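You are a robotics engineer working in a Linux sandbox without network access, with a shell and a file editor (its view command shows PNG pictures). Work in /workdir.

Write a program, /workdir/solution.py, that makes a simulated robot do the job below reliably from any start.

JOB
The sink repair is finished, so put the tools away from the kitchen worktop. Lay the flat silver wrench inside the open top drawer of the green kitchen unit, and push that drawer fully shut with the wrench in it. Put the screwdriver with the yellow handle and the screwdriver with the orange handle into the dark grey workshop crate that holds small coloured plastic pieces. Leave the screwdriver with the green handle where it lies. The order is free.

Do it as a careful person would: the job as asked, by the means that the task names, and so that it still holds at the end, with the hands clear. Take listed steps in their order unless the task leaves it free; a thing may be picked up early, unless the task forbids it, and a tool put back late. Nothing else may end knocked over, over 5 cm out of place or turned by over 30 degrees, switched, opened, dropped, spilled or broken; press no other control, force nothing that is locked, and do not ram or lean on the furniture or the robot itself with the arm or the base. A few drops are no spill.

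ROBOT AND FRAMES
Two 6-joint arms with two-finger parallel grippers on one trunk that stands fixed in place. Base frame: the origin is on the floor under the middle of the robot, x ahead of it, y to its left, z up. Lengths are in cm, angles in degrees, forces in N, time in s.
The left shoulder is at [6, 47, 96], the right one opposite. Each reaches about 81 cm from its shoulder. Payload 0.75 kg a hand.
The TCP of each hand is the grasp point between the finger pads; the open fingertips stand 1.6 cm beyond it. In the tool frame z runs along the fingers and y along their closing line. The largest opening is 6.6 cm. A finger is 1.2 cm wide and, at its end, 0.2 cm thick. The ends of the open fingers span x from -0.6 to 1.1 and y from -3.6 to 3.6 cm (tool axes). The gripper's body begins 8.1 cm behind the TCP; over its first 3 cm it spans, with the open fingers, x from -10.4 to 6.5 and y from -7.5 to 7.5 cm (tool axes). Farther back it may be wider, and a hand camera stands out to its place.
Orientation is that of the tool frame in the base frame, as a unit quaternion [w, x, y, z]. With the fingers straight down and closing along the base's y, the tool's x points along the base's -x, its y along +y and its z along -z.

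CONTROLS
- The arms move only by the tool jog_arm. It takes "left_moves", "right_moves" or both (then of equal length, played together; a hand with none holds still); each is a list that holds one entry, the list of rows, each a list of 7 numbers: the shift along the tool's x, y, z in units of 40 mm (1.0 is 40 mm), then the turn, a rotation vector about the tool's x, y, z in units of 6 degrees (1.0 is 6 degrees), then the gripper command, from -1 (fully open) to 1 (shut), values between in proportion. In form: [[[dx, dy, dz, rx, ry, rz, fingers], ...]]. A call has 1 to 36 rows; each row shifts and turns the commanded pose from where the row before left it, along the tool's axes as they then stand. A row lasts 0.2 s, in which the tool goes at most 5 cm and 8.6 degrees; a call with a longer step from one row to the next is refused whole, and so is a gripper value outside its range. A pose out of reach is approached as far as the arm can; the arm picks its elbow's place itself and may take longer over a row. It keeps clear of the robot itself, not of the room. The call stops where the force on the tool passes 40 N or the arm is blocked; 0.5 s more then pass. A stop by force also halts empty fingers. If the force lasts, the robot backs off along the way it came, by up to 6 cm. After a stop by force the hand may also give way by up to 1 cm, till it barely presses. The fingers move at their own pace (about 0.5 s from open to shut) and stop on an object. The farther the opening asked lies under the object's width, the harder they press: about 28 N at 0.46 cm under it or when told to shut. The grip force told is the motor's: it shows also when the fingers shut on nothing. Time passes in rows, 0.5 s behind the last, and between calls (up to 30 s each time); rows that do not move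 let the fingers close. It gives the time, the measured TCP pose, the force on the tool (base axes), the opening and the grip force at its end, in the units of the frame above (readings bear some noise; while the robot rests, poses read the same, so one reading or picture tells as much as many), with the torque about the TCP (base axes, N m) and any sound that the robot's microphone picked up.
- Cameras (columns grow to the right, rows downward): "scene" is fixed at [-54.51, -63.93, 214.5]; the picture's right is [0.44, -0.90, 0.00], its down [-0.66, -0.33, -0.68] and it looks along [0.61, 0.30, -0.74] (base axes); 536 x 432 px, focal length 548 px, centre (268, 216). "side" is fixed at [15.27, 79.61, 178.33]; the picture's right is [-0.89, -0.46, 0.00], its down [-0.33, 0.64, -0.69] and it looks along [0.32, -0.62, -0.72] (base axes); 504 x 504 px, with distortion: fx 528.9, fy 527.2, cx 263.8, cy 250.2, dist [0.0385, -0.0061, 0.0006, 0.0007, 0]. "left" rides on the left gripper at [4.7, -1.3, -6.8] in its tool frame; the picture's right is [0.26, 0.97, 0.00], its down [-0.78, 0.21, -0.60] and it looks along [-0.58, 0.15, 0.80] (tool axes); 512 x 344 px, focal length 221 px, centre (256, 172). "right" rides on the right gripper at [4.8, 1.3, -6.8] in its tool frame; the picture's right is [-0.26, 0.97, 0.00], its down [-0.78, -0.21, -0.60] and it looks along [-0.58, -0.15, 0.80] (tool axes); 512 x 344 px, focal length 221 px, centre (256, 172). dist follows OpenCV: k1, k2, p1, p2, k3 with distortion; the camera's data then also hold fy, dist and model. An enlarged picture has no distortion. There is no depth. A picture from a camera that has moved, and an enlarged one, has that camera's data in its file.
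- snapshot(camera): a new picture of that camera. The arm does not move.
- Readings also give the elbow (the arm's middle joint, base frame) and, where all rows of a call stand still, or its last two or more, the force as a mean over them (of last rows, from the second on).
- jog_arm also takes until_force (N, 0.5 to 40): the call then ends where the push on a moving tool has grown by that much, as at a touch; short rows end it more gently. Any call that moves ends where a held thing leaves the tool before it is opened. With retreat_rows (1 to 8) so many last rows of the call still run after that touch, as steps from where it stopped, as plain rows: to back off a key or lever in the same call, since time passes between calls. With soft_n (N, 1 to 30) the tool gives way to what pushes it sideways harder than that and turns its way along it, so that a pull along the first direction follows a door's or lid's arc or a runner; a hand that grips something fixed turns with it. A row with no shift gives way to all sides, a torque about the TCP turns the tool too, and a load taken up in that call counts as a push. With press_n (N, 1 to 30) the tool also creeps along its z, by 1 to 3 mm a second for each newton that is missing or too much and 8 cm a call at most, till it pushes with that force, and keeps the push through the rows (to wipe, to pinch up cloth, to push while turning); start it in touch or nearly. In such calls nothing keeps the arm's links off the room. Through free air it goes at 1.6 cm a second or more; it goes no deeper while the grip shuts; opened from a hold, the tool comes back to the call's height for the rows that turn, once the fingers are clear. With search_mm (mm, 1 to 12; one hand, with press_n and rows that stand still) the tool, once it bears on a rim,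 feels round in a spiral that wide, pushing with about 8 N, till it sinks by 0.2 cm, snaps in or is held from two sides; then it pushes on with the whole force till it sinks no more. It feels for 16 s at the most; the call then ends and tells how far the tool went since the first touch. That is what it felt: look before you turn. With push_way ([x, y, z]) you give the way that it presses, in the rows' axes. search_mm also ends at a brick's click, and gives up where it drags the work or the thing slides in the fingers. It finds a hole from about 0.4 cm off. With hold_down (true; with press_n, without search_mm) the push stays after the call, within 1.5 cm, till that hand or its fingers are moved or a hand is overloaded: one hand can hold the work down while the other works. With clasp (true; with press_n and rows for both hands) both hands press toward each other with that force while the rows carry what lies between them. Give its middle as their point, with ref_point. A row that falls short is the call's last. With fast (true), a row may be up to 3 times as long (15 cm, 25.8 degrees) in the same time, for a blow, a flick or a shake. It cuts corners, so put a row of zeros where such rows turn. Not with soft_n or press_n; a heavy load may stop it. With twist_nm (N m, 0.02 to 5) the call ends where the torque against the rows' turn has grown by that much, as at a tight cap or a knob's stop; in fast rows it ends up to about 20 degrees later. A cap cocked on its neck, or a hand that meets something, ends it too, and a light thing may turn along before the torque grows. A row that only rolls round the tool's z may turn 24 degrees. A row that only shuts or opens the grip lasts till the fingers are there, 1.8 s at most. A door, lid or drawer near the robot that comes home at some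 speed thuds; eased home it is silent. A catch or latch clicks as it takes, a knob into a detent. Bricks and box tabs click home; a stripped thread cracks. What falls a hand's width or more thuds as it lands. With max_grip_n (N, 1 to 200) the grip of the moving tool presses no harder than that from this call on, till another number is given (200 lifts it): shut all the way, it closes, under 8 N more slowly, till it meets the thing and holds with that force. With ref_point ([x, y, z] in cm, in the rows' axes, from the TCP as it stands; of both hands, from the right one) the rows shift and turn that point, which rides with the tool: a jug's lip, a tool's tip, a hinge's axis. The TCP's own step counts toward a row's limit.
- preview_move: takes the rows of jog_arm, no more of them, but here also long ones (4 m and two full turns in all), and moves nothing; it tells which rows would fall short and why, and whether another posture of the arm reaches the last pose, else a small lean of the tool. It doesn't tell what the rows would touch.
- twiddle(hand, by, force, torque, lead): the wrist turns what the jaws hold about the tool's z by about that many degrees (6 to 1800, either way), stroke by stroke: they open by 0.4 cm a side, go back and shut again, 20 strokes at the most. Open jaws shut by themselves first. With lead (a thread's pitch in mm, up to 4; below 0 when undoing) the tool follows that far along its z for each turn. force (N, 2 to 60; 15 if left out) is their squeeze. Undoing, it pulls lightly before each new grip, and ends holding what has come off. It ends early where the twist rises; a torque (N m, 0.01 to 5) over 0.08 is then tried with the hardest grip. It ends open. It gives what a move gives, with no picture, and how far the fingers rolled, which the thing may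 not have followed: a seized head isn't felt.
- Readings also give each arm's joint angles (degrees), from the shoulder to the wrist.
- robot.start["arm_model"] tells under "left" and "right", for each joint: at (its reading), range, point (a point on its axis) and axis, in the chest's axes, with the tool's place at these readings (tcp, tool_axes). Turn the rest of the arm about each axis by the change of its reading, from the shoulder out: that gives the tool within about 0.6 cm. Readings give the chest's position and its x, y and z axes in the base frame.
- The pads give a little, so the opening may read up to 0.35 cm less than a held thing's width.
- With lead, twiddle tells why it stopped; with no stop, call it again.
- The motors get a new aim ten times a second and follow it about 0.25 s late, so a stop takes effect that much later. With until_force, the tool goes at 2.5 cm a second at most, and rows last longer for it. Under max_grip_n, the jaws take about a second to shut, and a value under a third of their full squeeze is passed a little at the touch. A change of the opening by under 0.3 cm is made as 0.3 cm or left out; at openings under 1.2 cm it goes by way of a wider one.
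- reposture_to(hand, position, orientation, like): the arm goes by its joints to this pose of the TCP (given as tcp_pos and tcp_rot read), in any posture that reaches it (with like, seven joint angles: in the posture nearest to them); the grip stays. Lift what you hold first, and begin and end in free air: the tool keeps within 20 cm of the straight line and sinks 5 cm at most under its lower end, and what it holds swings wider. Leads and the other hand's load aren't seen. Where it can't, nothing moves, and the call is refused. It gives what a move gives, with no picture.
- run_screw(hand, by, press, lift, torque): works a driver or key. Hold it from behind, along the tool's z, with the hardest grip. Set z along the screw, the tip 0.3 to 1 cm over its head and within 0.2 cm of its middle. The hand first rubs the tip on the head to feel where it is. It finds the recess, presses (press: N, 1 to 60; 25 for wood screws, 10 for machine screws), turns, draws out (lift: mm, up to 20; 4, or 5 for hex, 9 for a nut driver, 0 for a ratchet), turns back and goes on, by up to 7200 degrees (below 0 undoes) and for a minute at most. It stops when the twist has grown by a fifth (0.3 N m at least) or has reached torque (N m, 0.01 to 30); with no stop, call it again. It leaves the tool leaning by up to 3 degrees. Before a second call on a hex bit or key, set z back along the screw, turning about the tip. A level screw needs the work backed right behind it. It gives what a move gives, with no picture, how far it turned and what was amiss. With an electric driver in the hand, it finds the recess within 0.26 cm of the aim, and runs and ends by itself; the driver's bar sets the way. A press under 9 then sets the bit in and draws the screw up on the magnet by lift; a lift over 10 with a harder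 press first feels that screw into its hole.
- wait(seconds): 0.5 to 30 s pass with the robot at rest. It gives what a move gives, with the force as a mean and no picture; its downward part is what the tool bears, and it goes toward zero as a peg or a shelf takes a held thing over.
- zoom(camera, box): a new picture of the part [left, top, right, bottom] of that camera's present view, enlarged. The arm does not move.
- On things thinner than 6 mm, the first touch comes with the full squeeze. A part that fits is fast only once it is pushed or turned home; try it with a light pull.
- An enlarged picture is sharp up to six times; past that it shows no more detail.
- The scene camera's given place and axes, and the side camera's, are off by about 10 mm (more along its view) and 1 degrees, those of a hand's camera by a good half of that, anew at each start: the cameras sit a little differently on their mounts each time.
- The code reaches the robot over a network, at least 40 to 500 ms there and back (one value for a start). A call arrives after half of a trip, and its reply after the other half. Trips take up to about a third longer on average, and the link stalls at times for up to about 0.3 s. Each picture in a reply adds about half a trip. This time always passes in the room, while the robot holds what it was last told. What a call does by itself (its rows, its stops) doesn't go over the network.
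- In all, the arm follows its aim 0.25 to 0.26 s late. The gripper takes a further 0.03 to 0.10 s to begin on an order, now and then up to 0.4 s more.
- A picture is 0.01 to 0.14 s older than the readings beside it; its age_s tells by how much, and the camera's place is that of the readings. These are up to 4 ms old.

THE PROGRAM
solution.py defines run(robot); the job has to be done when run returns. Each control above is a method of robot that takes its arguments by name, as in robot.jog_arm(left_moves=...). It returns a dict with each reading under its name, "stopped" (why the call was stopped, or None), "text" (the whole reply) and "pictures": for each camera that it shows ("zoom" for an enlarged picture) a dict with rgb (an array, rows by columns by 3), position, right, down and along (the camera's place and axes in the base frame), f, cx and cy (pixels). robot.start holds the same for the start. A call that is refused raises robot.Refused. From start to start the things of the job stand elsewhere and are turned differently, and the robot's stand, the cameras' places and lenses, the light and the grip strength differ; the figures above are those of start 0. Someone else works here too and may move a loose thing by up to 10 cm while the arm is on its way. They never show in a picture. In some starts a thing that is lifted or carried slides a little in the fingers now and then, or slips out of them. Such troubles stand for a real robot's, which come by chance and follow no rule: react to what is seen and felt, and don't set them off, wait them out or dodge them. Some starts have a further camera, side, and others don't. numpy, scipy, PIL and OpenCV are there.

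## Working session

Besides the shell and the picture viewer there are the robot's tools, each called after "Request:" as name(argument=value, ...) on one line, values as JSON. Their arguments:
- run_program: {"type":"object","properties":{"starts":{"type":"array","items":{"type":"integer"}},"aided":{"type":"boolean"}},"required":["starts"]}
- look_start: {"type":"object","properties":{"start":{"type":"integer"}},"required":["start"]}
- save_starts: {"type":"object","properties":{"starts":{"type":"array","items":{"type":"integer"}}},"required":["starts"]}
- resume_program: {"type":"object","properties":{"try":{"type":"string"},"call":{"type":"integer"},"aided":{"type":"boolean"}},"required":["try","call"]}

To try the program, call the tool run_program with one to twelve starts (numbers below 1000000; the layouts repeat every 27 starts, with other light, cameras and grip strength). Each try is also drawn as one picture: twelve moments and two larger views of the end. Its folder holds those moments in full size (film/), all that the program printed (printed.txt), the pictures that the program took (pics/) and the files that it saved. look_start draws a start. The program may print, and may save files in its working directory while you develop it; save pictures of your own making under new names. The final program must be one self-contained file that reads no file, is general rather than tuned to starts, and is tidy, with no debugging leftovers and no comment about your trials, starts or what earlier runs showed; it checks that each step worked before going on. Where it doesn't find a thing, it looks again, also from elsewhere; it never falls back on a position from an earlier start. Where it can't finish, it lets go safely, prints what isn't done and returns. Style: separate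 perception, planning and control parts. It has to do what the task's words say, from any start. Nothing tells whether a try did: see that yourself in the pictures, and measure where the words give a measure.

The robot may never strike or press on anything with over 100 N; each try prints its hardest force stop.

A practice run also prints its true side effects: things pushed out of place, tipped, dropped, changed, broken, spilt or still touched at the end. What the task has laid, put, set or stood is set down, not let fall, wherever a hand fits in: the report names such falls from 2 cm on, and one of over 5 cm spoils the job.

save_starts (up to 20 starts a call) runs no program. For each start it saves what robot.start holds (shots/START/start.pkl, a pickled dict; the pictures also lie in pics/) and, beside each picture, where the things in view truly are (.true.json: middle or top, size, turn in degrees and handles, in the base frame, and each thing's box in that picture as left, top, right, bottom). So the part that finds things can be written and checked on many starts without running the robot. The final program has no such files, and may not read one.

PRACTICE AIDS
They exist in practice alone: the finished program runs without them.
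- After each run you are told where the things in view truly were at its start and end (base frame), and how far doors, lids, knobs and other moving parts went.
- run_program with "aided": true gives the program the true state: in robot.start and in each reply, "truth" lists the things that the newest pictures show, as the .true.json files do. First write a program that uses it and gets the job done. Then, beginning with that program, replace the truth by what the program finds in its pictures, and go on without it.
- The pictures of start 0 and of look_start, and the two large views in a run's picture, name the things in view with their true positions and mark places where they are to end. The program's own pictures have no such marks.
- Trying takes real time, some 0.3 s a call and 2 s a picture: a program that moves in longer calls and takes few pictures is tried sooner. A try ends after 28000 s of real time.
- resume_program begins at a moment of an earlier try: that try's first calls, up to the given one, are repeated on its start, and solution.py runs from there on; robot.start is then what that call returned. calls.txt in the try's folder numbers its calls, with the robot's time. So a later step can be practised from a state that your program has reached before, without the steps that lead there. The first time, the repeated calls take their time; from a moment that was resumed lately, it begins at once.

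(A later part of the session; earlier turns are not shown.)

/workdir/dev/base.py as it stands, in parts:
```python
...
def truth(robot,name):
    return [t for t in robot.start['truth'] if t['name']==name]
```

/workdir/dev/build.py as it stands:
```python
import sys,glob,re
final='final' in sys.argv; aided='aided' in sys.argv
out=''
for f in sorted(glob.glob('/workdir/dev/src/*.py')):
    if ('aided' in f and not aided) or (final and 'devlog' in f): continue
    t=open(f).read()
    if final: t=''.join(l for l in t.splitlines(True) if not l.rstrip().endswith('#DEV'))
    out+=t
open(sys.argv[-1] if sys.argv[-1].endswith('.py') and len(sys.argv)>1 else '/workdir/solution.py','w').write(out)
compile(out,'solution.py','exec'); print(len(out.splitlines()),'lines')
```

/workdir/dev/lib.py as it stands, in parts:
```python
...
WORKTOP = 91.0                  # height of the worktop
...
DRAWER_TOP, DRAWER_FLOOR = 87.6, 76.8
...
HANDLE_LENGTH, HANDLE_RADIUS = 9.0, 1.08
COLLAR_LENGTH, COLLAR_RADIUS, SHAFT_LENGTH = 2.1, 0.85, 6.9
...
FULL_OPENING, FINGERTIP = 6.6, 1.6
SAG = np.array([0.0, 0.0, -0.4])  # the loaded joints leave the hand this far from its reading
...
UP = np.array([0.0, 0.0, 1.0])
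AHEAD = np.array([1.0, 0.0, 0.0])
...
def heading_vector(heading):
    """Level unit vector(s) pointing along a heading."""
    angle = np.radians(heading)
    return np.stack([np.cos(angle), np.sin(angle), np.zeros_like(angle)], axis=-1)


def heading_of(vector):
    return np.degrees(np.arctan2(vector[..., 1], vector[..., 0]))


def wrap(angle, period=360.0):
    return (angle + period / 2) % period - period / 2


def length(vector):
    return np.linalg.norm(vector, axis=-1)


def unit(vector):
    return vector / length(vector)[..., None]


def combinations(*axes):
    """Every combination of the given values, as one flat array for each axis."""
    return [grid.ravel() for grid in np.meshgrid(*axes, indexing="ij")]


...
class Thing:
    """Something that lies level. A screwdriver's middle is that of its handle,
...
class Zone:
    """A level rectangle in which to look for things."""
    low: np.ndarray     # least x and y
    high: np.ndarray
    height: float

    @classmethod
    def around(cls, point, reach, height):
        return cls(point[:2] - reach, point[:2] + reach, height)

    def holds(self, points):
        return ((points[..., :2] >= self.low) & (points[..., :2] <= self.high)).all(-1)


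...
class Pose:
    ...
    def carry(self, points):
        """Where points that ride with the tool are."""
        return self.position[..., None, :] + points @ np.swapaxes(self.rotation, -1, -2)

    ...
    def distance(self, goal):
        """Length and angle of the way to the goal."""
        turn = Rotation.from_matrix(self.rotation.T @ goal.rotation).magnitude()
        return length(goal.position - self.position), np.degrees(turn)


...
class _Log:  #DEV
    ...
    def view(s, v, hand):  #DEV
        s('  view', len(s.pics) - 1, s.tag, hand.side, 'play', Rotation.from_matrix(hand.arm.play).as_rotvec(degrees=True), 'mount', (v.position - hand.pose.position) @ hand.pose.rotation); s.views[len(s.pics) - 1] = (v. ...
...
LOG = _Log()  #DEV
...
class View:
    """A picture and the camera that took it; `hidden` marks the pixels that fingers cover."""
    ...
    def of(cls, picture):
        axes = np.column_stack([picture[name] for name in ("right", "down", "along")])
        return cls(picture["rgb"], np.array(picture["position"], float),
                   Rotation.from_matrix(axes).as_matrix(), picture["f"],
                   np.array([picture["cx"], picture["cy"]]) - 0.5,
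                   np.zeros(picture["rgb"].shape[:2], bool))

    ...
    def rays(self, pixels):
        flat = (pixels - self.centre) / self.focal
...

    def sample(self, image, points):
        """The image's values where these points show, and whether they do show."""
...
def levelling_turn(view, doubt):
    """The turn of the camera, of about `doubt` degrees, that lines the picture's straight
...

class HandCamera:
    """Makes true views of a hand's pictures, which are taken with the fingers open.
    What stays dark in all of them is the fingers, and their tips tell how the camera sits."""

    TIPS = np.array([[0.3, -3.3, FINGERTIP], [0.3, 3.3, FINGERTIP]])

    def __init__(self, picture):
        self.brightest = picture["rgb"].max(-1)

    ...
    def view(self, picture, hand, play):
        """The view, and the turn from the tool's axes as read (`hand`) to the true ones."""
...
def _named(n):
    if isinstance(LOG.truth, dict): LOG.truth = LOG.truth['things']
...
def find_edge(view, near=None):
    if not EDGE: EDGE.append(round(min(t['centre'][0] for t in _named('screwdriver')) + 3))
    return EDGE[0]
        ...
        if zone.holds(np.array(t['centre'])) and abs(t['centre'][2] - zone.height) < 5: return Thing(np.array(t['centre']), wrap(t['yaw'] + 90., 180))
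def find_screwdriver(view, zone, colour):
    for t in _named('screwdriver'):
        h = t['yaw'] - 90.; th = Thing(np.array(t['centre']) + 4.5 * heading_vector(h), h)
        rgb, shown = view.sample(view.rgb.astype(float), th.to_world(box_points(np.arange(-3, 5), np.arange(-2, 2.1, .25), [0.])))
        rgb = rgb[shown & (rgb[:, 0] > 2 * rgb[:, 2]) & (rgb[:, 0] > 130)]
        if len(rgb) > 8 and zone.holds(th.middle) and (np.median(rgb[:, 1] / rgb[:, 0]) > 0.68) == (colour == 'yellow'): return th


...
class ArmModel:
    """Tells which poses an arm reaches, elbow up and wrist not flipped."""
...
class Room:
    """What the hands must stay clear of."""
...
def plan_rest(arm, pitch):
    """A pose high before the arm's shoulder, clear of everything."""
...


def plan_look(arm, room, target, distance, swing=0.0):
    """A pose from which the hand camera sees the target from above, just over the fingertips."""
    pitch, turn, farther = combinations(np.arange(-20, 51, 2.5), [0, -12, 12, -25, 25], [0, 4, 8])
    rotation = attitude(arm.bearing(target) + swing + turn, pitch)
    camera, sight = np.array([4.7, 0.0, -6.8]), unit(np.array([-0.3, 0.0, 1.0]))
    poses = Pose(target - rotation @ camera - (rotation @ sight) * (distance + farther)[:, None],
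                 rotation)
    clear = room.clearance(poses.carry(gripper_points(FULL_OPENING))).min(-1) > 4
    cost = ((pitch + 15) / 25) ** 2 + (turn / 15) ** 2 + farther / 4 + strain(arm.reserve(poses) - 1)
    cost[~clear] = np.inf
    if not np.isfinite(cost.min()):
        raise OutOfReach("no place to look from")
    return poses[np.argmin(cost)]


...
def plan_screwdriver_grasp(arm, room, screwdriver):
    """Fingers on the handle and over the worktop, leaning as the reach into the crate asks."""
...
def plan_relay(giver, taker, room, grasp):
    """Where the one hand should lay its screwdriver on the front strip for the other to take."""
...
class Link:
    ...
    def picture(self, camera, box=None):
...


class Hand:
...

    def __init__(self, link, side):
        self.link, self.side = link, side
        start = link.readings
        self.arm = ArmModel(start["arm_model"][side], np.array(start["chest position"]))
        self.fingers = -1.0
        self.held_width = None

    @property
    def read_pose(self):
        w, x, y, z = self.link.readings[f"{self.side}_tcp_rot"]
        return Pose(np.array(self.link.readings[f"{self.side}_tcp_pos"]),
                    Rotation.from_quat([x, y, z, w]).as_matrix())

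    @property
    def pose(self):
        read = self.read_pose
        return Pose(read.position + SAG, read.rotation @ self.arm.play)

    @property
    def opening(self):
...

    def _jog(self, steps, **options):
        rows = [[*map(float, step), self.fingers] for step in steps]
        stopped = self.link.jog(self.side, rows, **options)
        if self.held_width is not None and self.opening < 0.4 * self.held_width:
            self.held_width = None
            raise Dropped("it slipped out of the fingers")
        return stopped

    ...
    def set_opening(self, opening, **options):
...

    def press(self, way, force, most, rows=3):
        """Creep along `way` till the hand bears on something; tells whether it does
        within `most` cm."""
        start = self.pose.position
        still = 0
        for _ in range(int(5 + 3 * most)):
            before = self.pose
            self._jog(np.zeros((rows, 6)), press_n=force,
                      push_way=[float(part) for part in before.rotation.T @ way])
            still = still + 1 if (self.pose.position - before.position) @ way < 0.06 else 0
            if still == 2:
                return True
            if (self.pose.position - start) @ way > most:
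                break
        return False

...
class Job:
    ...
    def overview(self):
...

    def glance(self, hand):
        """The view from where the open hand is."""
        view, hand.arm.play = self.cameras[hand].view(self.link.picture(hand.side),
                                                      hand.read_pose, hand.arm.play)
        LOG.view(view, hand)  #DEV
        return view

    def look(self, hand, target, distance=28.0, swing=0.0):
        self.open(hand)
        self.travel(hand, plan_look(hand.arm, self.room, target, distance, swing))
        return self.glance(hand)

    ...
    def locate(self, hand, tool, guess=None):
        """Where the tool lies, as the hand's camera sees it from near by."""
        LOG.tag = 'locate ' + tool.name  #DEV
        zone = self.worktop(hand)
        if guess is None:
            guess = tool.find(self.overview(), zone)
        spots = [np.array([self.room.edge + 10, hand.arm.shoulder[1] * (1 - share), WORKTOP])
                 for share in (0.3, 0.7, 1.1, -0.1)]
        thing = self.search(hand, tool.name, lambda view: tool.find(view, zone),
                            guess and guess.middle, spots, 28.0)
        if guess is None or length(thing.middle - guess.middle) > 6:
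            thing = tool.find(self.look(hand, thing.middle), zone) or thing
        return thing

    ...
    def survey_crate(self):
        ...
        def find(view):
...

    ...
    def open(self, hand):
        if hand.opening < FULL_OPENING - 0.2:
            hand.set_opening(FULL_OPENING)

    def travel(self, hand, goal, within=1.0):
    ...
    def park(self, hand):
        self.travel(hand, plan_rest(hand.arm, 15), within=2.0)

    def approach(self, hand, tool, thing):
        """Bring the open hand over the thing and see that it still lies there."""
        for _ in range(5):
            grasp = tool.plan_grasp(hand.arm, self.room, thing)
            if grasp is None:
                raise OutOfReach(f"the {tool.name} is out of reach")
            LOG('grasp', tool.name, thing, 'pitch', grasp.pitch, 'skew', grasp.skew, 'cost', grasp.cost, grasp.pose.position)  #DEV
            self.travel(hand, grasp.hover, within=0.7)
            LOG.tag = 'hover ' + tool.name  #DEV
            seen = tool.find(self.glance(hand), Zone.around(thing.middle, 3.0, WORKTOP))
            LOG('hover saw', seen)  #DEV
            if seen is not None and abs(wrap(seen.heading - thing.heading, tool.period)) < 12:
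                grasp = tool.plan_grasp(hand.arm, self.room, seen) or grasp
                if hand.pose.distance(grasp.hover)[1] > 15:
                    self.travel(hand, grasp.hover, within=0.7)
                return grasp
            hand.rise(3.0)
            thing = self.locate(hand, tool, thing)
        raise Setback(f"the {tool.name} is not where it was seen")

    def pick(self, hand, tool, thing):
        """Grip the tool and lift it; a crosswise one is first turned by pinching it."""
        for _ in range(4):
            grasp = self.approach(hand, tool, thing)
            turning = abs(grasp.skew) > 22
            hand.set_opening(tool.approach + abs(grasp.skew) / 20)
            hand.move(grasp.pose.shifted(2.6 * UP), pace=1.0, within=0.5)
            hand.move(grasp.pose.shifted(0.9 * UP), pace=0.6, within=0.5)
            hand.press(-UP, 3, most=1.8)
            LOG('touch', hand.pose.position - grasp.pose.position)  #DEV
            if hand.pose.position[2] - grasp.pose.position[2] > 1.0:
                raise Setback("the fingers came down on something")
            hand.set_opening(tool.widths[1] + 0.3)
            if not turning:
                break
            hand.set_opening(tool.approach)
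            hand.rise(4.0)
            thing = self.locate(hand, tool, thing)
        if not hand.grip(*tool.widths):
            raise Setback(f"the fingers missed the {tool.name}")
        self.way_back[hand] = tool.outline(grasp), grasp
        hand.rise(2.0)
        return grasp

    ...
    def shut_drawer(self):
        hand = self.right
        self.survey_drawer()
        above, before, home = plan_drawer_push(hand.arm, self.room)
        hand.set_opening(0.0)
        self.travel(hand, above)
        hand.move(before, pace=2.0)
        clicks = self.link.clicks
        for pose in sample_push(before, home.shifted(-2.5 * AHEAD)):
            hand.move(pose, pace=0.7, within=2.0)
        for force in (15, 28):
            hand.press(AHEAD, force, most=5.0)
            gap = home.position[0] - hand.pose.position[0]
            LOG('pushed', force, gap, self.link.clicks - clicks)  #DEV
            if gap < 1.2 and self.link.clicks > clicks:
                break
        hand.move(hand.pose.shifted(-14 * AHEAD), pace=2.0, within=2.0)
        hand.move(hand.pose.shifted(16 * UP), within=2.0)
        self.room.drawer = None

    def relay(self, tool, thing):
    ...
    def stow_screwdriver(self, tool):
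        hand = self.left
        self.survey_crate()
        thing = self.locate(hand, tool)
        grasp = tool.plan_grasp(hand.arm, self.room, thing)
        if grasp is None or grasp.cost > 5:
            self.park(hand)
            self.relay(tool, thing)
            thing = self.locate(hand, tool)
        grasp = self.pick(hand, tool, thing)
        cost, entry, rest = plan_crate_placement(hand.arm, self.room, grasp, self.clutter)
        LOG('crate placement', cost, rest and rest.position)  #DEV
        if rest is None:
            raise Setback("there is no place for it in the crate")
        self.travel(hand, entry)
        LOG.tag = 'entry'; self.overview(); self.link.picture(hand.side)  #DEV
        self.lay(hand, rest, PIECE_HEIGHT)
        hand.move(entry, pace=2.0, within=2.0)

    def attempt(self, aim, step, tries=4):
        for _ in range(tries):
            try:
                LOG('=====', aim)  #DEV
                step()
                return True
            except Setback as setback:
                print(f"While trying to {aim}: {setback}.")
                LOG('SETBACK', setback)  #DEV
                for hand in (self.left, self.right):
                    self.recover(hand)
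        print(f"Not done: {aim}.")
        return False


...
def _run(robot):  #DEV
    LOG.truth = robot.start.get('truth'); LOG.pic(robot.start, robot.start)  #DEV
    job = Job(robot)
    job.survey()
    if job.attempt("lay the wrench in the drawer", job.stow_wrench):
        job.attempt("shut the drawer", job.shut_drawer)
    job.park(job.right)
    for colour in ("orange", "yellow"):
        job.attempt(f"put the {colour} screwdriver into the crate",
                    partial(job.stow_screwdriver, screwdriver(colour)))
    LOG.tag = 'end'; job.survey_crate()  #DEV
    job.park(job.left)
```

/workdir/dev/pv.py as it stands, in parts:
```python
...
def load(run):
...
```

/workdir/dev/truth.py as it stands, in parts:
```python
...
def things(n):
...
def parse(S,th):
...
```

View /workdir/dev/g.png

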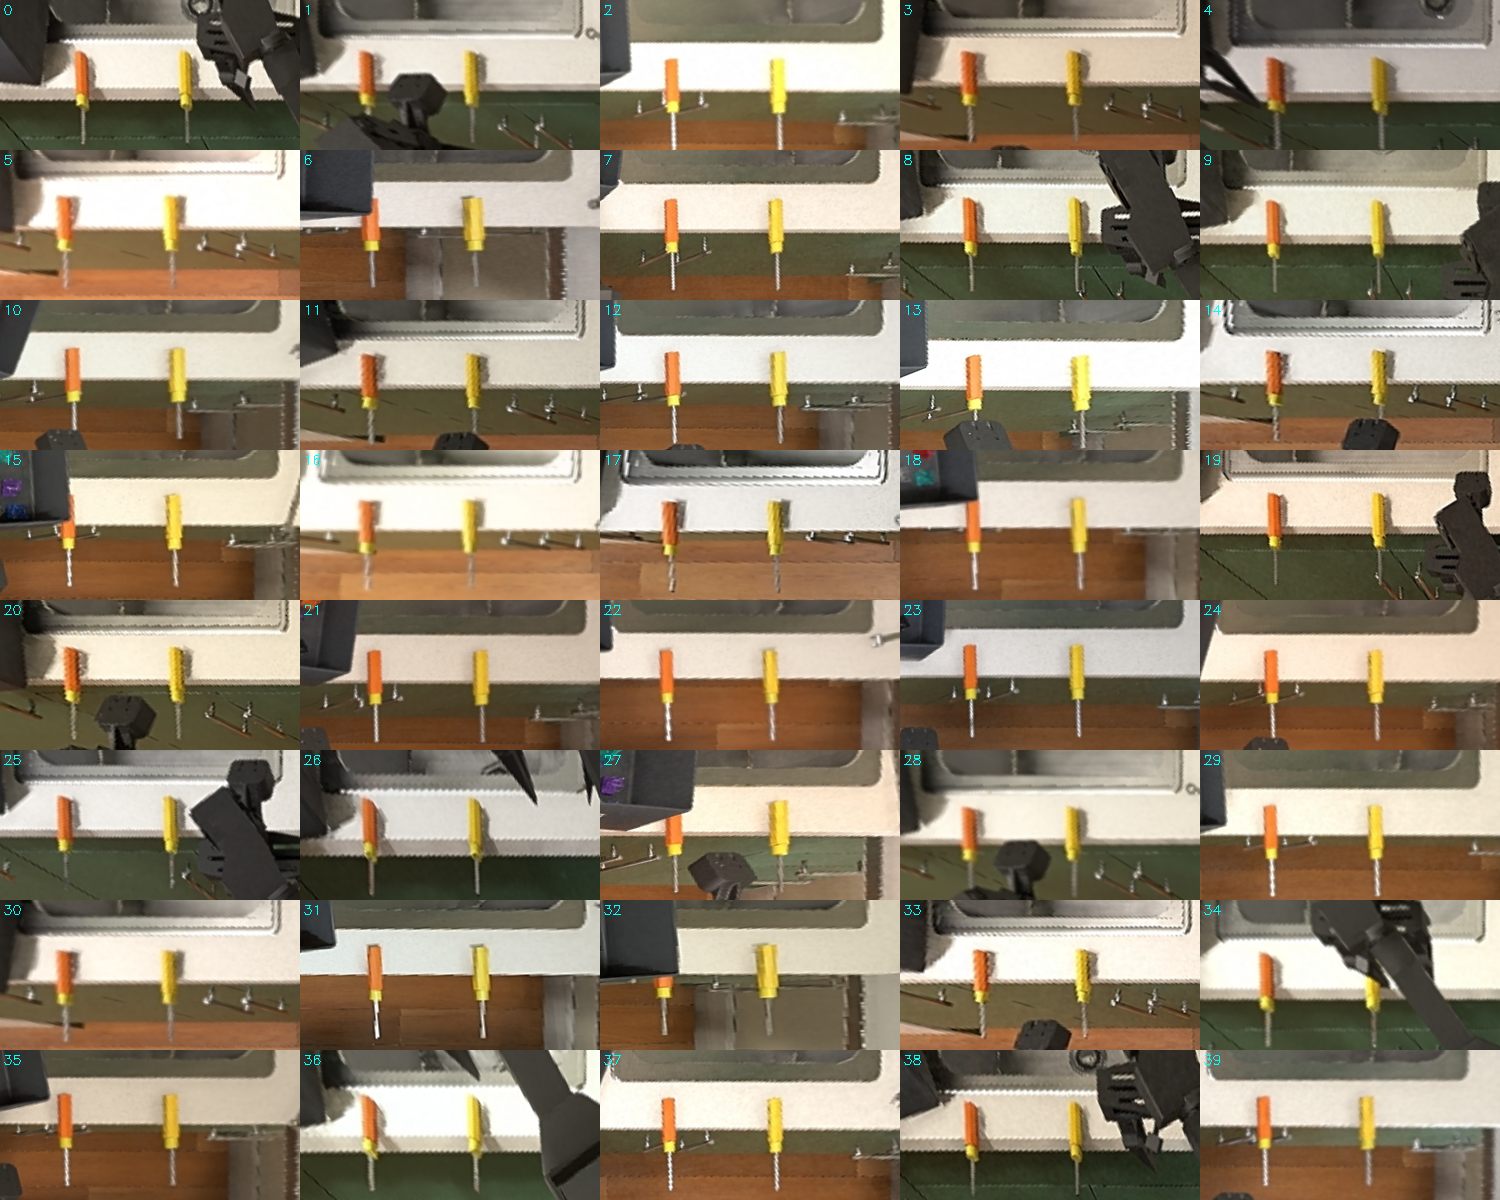

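```bash
cd /workdir && cat > dev/src/12_finders.py <<'E'


# ======================================================================================
# Perception: things
# ======================================================================================

def ramp(value, low, high):
    """0 at `low`, rising to 1 at `high`."""
    return np.clip((value - low) / (high - low), 0.0, 1.0)


def balanced(view):
    """The picture from 0 to 1, without the colour cast of its pale surfaces."""
    rgb = view.rgb.astype(np.float32) / 255
    most, least = rgb.max(-1), rgb.min(-1)
    pale = (most > 0.4) & (most < 0.98) & (least > 0.68 * most)
    cast = np.median(rgb[pale] / most[pale, None], axis=0) if pale.sum() > 500 else np.ones(3)
    return np.float32(rgb / cast * cast.min())


def paint(view, colour):
    """For each pixel, how surely it shows this strong colour."""
    hue, saturation, value = np.moveaxis(cv2.cvtColor(balanced(view), cv2.COLOR_RGB2HSV), -1, 0)
    low, high, weakest = {"orange": (8, 36, 0.42), "yellow": (39, 72, 0.42), "green": (78, 175, 0.15)}[colour]
    return (ramp(hue, low - 3, low + 3) * ramp(hue, high + 3, high - 3)
            * ramp(saturation, weakest - 0.12, weakest + 0.12) * ramp(value, 0.06, 0.12))


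def shown_mean(values, shown, doubt=0.12):
    """Mean of the values that show, drawn toward zero where few of them do."""
    return np.sum(values * shown, axis=-1) / ((1 - doubt) * shown.sum(-1) + doubt * shown.shape[-1])


def best_fit(score, zone, height, step, period, promise=None):
    """The place and heading in the zone with the highest score(middles, headings).
    Only the places with the highest promise(middles) are tried."""
    x, y = combinations(*map(np.arange, zone.low, zone.high, [step] * 2))
    places = np.stack([x, y, np.full(len(x), height)], axis=-1)
    if promise is not None:
        places = places[np.argsort(-promise(places))[:500]]
    turn_step = 6.0 * step + 3
    headings = (np.arange(0, period, turn_step) if zone.heading is None
                else zone.heading + turn_step * np.arange(-2, 3))
    scores = np.array([score(places, np.full(len(places), heading)) for heading in headings])
    fits = []
    for _ in range(6):
        turn, place = np.unravel_index(np.argmax(scores), scores.shape)
        fits.append([*places[place], headings[turn]])
        alike = np.abs(wrap(headings - headings[turn], period)) < 3 * turn_step
        scores[np.ix_(alike, length(places - places[place]) < 4 * step)] = -np.inf
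    fits = np.array(fits)
    along, across, turn = combinations(*[[0, -1, 1]] * 3)
    for size in step * 0.8 ** np.arange(16):
        axis = heading_vector(fits[:, None, 3])
        shifts = size * (2 * along[:, None] * axis + across[:, None] * np.cross(UP, axis))
        middles, turned = fits[:, None, :3] + shifts, fits[:, None, 3] + turn * size * turn_step / step
        scores = score(middles.reshape(-1, 3), turned.ravel()).reshape(turned.shape)
        scores[~zone.holds(middles)] = -np.inf
        best = np.arange(len(fits)), scores.argmax(-1)
        fits, scores = np.column_stack([middles[best], turned[best]]), scores[best]
    *middle, heading = fits[np.argmax(scores)]
    return Thing(np.array(middle), wrap(heading, period), scores.max())


def find_screwdriver(view, zone, colour):
    """Fit the outline of a handle of this colour, its yellow collar and its steel shaft."""
    handle_paint, collar_paint = paint(view, colour), paint(view, "yellow")
    grey = np.log(view.rgb.mean(-1, dtype=np.float32) + 12)
    half = HANDLE_LENGTH / 2
    neck = -half - COLLAR_LENGTH

    def score(middles, headings):
        axis = heading_vector(headings)[:, None]
        sight = unit(middles - view.position)[:, None]
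        across = np.cross(axis, sight)
        cap = np.abs(np.sum(axis * sight, axis=-1)) / length(across)
        across = unit(across)

        def read(image, stations, sides, bulge=0.0):
            stations, sides = combinations(stations, sides)
            stations = stations + bulge * cap
            return view.sample(image, middles[:, None] + stations[..., None] * axis + sides[:, None] * across)

        def share(*where, **how):
            return shown_mean(*read(*where, **how))

        def end(image, station, radius, way):
            inner, shown = read(image, station - way * np.array([0.15, 0.5]), [-0.3, 0.3], way * 0.9 * radius)
            outer, also = read(image, station + way * np.array([0.15, 0.5]), [-0.3, 0.3], way * 0.9 * radius)
            return shown_mean(inner - outer, shown & also)

        inside, outside = np.array([-0.9, -0.6, 0, 0.6, 0.9]), np.array([-1.5, -1.1, 1.1, 1.5])
        grip = np.linspace(0.5 - half, half - 0.5, 7)
        collar = [neck + 0.4, neck + 0.9]
        handle = (share(handle_paint, grip, HANDLE_RADIUS * inside)
                  - share(handle_paint, grip, HANDLE_RADIUS * outside))
        ring = (share(collar_paint, collar, COLLAR_RADIUS * inside)
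                - share(collar_paint, collar, COLLAR_RADIUS * outside))
        steel = np.linspace(neck - 2, neck - SHAFT_LENGTH + 1, 4)
        (left, shown), (core, _), (right, _) = (read(grey, steel, [side]) for side in (-0.8, 0, 0.8))
        shaft = shown_mean(ramp(np.minimum(np.abs(core - left), np.abs(core - right)), 0.03, 0.2), shown)
        ends = end(handle_paint, half, HANDLE_RADIUS, 1) + end(collar_paint, neck, COLLAR_RADIUS, -1)
        return 0.55 * handle + 0.15 * ring + 0.1 * ends + 0.1 * shaft

    def promise(middles):
        on_top = np.maximum(middles[:, 0] - zone.low[0], 0)
        return np.prod(view.sample(handle_paint, middles), axis=0) * (1 + 0.01 * np.minimum(on_top, 5))

    thing = best_fit(score, zone, zone.height + HANDLE_RADIUS, 0.8, 360, promise)
    return thing if thing.score > 0.45 else None
E
python3 - <<'E'
p='/workdir/dev/src/00_head.py'; t=open(p).read()
t=t.replace('''    """A level rectangle in which to look for things."""''','''    """A level rectangle in which to look for a thing, and about which heading it has if known."""''')
t=t.replace('''    height: float

    @classmethod
    def around(cls, point, reach, height):
        return cls(point[:2] - reach, point[:2] + reach, height)''','''    height: float
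    heading: float = None

    @classmethod
    def around(cls, point, reach, height, heading=None):
        return cls(point[:2] - reach, point[:2] + reach, height, heading)''')
open(p,'w').write(t)
p='/workdir/dev/src/15_aided.py'; t=open(p).read()
t=t[:t.index('def find_screwdriver')]
open(p,'w').write(t)
E
python3 dev/build.py aided dev/lib.py; cat > dev/t_sd.py <<'E'
import sys,pickle,time,numpy as np,cv2
sys.path.insert(0,'/workdir/dev'); import truth, lib as S, pv
np.set_printoptions(precision=2,suppress=True)
D=pickle.load(open('dev/scene.pkl','rb')); t0=time.time()
for n in range(0,40):
    st=pickle.load(open(f'shots/{n}/start.pkl','rb')); v=S.replace(S.View.of(st['pictures']['scene']),axes=D[n][0]); o=truth.parse(S,D[n][1])
    z=S.Zone(np.array([o['edge']-4,-115]),np.array([o['edge']+33,115]),91.); out=str(n)
    for c in('orange','yellow'):
        t=S.find_screwdriver(v,z,c); out+='   '+('None' if t is None else '%5.1f %5.1f %4.0f s%.2f'%(*(t.middle-o[c].middle)[:2],t.heading,t.score))
    print(out,end='\n' if n%2 else '  |  ')
print(time.time()-t0)
P,V=pv.load(7)
for i in V:
    v=pv.view(P,V,i); z=S.Zone(np.array([51,-115]),np.array([88,115]),91.)
    if i<22: print(i,P[i][0],[(t.middle[:2],round(t.heading,1),round(t.score,2)) if t else None for t in (S.find_screwdriver(v,z,c) for c in('orange','yellow'))])
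E
python3 dev/t_sd.py | sed 's/np.float64//g;s/array//g'
```

```text
1291 lines
0     0.4  -2.4    1 s0.56    -0.9  -2.2    3 s0.61  |  1    -0.6   0.4    6 s0.54     0.2   0.6    1 s0.55
2    -0.8  -0.2    1 s0.52    -2.0  -0.2   -6 s0.47  |  3    -0.3   0.0    2 s0.56    -0.6   0.0    2 s0.53
4    -1.6  -1.3    4 s0.58    -2.3  -1.1    3 s0.58  |  5   None    -1.4   0.1 -175 s0.49
6   None     0.5   0.6    3 s0.63  |  7     0.2  -0.1    1 s0.59    -0.1   0.1    1 s0.57
8    -0.1  -0.1    3 s0.57    -0.5  -0.2    1 s0.63  |  9    -0.6  -0.7    2 s0.59    -1.0  -0.7    2 s0.57
10     0.5  -0.3    2 s0.52     0.1  -0.0   -6 s0.54  |  11    -0.9  -0.0    3 s0.57    -1.1   0.1    3 s0.54
12    -0.3  -0.3    1 s0.60    -0.5  -0.5    0 s0.57  |  13    -1.1  -0.6    3 s0.58    -1.1  -0.7   -3 s0.57
14    -0.4  -0.9    2 s0.54     0.0  -1.0    6 s0.49  |  15   None     0.9   0.5    2 s0.55
16   None   None  |  17    -0.2  -0.1    1 s0.57    -0.2  -0.2    0 s0.57
18     1.1  -0.4    1 s0.45     0.3  -0.5    1 s0.58  |  19     1.6  -0.9    2 s0.60     0.8  -0.8    2 s0.57
20     0.3  -0.4    3 s0.53     0.4  -0.5    2 s0.57  |  21     0.0  -0.7    1 s0.59    -0.2  -1.0    3 s0.58
22     1.4   0.8    2 s0.48    -0.0   1.0    3 s0.59  |  23     0.9   0.1    0 s0.60     1.0  -0.2    1 s0.56
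24    -0.0  -0.0    1 s0.55    -0.2   0.2    0 s0.52  |  25     0.7   1.0    2 s0.55     0.5   0.9   -0 s0.56
26     0.1   0.0    2 s0.63     0.2  -0.1    2 s0.63  |  27    -0.0  -0.4    2 s0.46    -0.3  -0.6    3 s0.63
28    -1.2  -0.0    2 s0.52    -0.7   0.3    2 s0.54  |  29   None    -1.2   0.1    1 s0.53
30     0.1   0.9    2 s0.49     0.7   0.9    0 s0.46  |  31     1.0  -0.8    1 s0.52     0.6  -1.0    0 s0.57
32   None     1.0   1.9    2 s0.56  |  33    -0.2  -2.2    0 s0.51    -0.1  -1.8    1 s0.51
34    -1.4   0.5    2 s0.54   None  |  35     1.3   1.2    2 s0.63     1.1   1.0    1 s0.62
36     0.9   0.1    4 s0.59     1.0  -0.0    1 s0.58  |  37     0.3   0.5    1 s0.53     0.2   0.1    2 s0.56
38     0.1  -0.3    2 s0.59    -1.3  -0.2    2 s0.59  |  39     1.1   1.4    2 s0.54     0.7   1.9    0 s0.60
30.72254490852356
2 survey [None, None]
3 survey [None, None]
4 drawer [None, None]
6 locate wrench [None, None]
7 hover wrench [None, None]
8 check wrench [None, None]
9 drawer [None, None]
10 crate [None, None]
12 locate orange screwdriver [(([57.58, 15.24]), (0.4), (0.73)), (([57.84, -5.6 ]), (-0.5), (0.71))]
13 hover orange screwdriver [(([57.94, 15.14]), (1.3), (0.68)), None]
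16 crate [(([73.67, 34.23]), (-30.6), (0.62)), None]
18 locate yellow screwdriver [None, (([56.8 , -6.18]), (1.1), (0.8))]
19 locate yellow screwdriver [None, (([56.81, -4.58]), (1.0), (0.69))]
20 hover yellow screwdriver [None, (([58.34, -4.69]), (-178.6), (0.62))]
21 crate [(([73.36, 36.22]), (-26.1), (0.61)), None]
```

```bash
cd /workdir && python3 - <<'E'
p='/workdir/dev/src/10_views.py'; t=open(p).read()
a=t.index('class HandCamera')
t=t[:a]+'''def finger_mask(brightness):
    """The dark patches that reach into a hand camera's picture from its sides and bottom."""
    dark = cv2.GaussianBlur(brightness, (0, 0), 1.0) < 0.45 * np.percentile(brightness, 85)
    labels, _ = ndimage.label(cv2.morphologyEx(np.uint8(dark), cv2.MORPH_OPEN, np.ones((3, 3))))
    rooted = np.concatenate([labels[-1], labels[:, 0], labels[:, -1]])
    return np.isin(labels, rooted[rooted > 0])


class HandCamera:
    """Makes true views of a hand's pictures. What stays dark in all the pictures of the
    open hand is its fingers, and their tips tell how the camera sits on its mount."""

    TIPS = np.array([[0.3, -3.3, FINGERTIP], [0.3, 3.3, FINGERTIP]])

    def __init__(self, picture):
        self.brightest = picture["rgb"].max(-1)
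        self.offset = np.zeros(3)   # of the camera from its given place, in tool axes

    def _calibrate(self, view, hand, fingers):
        pixels = np.argwhere(fingers)[:, ::-1]
        normal, target = 0.01 * np.eye(3), np.zeros(3)
        for tip in self.TIPS:
            expected, root = view.pixels(hand.carry(np.array([tip, tip + [0.0, 0.1 * tip[1], -1.0]])))
            near = pixels[length(pixels - expected) < 55]
            if not len(near):
                return
            ray = view.rays(near[np.argmax(near @ (expected - root))]) @ hand.rotation
            across = np.eye(3) - np.outer(ray, ray)
            normal += across
            target += across @ (tip - (view.position - hand.position) @ hand.rotation)
        offset = np.linalg.solve(normal, target)
        if length(offset) < 2.2:
            self.offset = offset

    def view(self, picture, hand, play, opened):
        """The view, and the turn from the tool's axes as read (`hand`) to the true ones."""
        view, brightness = View.of(picture), picture["rgb"].max(-1)
        if opened:
            brightness = self.brightest = np.maximum(self.brightest, brightness)
        fingers = finger_mask(brightness)
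        if opened:
            self._calibrate(view, hand, fingers)
        mount = (view.position - hand.position) @ hand.rotation + self.offset
        view = replace(view, axes=hand.rotation @ play @ hand.rotation.T @ view.axes,
                       hidden=ndimage.binary_dilation(fingers, iterations=4))
        turn = levelling_turn(view, 3.0)
        tool = turn @ hand.rotation @ play
        return (replace(view, position=hand.position + SAG + tool @ mount, axes=turn @ view.axes),
                hand.rotation.T @ tool)
'''
open(p,'w').write(t)

p='/workdir/dev/src/20_planning.py'; t=open(p).read()
t=t.replace('''def plan_look(arm, room, target, distance, swing=0.0):
    """A pose from which the hand camera sees the target from above, just over the fingertips."""''','''def plan_look(arm, room, target, distance, swing=0.0):
    """A pose from which the hand camera sees the target from above, between the fingertips."""''').replace("unit(np.array([-0.3, 0.0, 1.0]))","unit(np.array([-0.42, 0.0, 1.0]))").replace("((pitch + 15) / 25) ** 2","((pitch + 20) / 25) ** 2")
open(p,'w').write(t)

p='/workdir/dev/src/12_finders.py'; t=open(p).read()
t=t.replace("thing.score > 0.45","thing.score > 0.4")
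open(p,'w').write(t)

p='/workdir/dev/src/40_job.py'; t=open(p).read()
t=t.replace('''        """The view from where the open hand is."""
        view, hand.arm.play = self.cameras[hand].view(self.link.picture(hand.side),
                                                      hand.read_pose, hand.arm.play)''','''        """The view from where the hand is."""
        view, hand.arm.play = self.cameras[hand].view(self.link.picture(hand.side), hand.read_pose,
                                                      hand.arm.play, hand.is_open)''')
t=t.replace("if hand.opening < FULL_OPENING - 0.2:","if not hand.is_open:")
t=t.replace("distance=28.0","distance=31.0").replace("spots, 28.0)","spots, 31.0)")
t=t.replace("Zone.around(thing.middle, 3.0, WORKTOP))","Zone.around(thing.middle, 3.0, WORKTOP, thing.heading))")
t=t.replace('''            hand.set_opening(tool.widths[1] + 0.3)
            if not turning:
                break
''','''            LOG.tag = 'touch ' + tool.name; seen = tool.find(self.glance(hand), Zone.around(thing.middle, 3.0, WORKTOP, thing.heading)); LOG('touch saw', seen, seen and (seen.middle - hand.pose.position) @ hand.pose.rotation, seen and heading_vector(seen.heading) @ hand.pose.rotation)  #DEV
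            if not turning:
                break
            hand.set_opening(tool.widths[1] + 0.3)
''')
t=t.replace('''        for force in (15, 28):
            hand.press(AHEAD, force, most=5.0)''','''        for force in (7, 14, 22, 30):
            hand.press(AHEAD, force, most=5.0)''')
t=t.replace('''        hand = self.left
        self.survey_crate()
        thing''','''        hand = self.left
        self.park(self.right)
        self.survey_crate()
        thing''').replace("    job.park(job.right)\n","")
t=t.replace('''        self.travel(hand, plan_rest(hand.arm, 15), within=2.0)''','''        rest = plan_rest(hand.arm, 15)
        if hand.pose.distance(rest)[0] > 4:
            self.travel(hand, rest, within=2.0)''')
t=t.replace("self.overview(); self.link.picture(hand.side)","self.overview(); self.glance(hand)")
t=t.replace("        self.room.drawer = None\n","        LOG.tag = 'shut'; self.look(hand, np.array([self.room.edge - 8, self.room.drawer.middle, DRAWER_TOP]), 40.0)  #DEV\n        self.room.drawer = None\n")
t=t.replace("def attempt(self, aim, step, tries=4)","def attempt(self, aim, step, tries=2)")
open(p,'w').write(t)
p='/workdir/dev/src/30_control.py'; t=open(p).read()
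t=t.replace('''    def _jog(self''','''    @property
    def is_open(self):
        return self.opening > FULL_OPENING - 0.1

    def _jog(self''')
t=t.replace('''            self._jog(np.zeros((rows, 6)), press_n=force,
                      push_way=[float(part) for part in before.rotation.T @ way])
''','''            if self._jog(np.zeros((rows, 6)), press_n=force,
                         push_way=[float(part) for part in before.rotation.T @ way]):
                return True
''')
open(p,'w').write(t)
p='/workdir/dev/src/15_aided.py'; t=open(p).read()
t=t.replace("min(t['centre'][0] for t in _named('screwdriver'))","min(t['centre'][0] for t in _named('screwdriver'))")
open(p,'w').write(t)
E
python3 dev/build.py aided dev/lib.py;  python3 dev/build.py aided; cat > dev/t_plan2.py <<'E'
import sys,time,pickle,numpy as np
sys.path.insert(0,'/workdir/dev'); import truth, lib as S
np.set_printoptions(precision=1,suppress=True)
def desc(g):
    return 'None' if g is None else 'c%.1f p%d sk%d roll%d x%.1f'%(g.cost,g.pitch,g.skew,np.degrees(np.arcsin(g.pose.rotation[2,1])),g.pose.position[0]-room.edge)
for n in (0,1,2,4,7,12,15,23):
    st=pickle.load(open(f'shots/{n}/start.pkl','rb')); o=truth.parse(S,truth.things(n))
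    L,R=[S.ArmModel(st['arm_model'][k],np.array(st['chest position'])) for k in('left','right')]
    room=S.Room(o['edge'],o['crate'],o['drawer'])
    g=S.plan_screwdriver_grasp(R,room,o['yellow']); p=S.plan_relay(R,L,room,g)
    T=S.Thing(p.carry(g.middle[None])[0],S.heading_of(p.rotation@g.axis))
    print(n,'O',desc(S.plan_screwdriver_grasp(L,room,o['orange'])),'| YL',desc(S.plan_screwdriver_grasp(L,room,o['yellow'])),'| YR',desc(g),'| relay',T.middle[:2]-[room.edge,0],round(T.heading),round(np.degrees(np.arcsin(p.rotation[2,1]))),desc(S.plan_screwdriver_grasp(L,room,T)))
E
python3 dev/t_plan2.py
```

```text
1307 lines
1307 lines
0 O c0.2 p33 sk0 roll0 x1.1 | YL c9.2 p42 sk-12 roll-14 x0.3 | YR c0.7 p36 sk0 roll2 x1.1 | relay [3.5 0. ] -15 35 c2.3 p42 sk-4 roll-3 x2.0
1 O c0.1 p30 sk0 roll0 x1.7 | YL None | YR c0.1 p30 sk0 roll0 x1.7 | relay [ 3.5 -2. ] -25 35 c2.8 p42 sk-4 roll-2 x2.1
2 O c0.1 p33 sk0 roll0 x1.6 | YL None | YR c2.6 p42 sk4 roll6 x0.9 | relay [2.5 0. ] -15 35 c6.1 p42 sk-4 roll-9 x0.9
4 O c0.8 p36 sk-4 roll-3 x1.1 | YL None | YR c0.1 p30 sk0 roll0 x1.7 | relay [3.5 0. ] -15 25 c0.6 p36 sk0 roll-3 x2.9
7 O c0.1 p30 sk0 roll0 x1.7 | YL c4.3 p42 sk-8 roll-8 x0.9 | YR c0.1 p30 sk0 roll0 x1.7 | relay [ 3.5 -0. ] -15 25 c0.6 p36 sk0 roll-3 x2.9
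12 O c0.1 p30 sk0 roll0 x1.7 | YL c3.2 p42 sk-8 roll-5 x1.0 | YR c2.8 p42 sk4 roll6 x0.9 | relay [ 3.5 -0. ] -15 30 c2.3 p42 sk-4 roll-3 x2.4
15 O c2.1 p39 sk4 roll9 x0.9 | YL c4.3 p42 sk-8 roll-8 x0.9 | YR c0.1 p30 sk0 roll0 x1.7 | relay [3.5 0. ] -15 25 c0.6 p36 sk0 roll-3 x2.9
23 O c0.1 p30 sk0 roll0 x1.7 | YL c0.8 p36 sk-4 roll-3 x1.1 | YR c8.1 p42 sk12 roll11 x0.4 | relay [3.5 2. ] -5 30 c2.1 p42 sk-4 roll-3 x2.3
```

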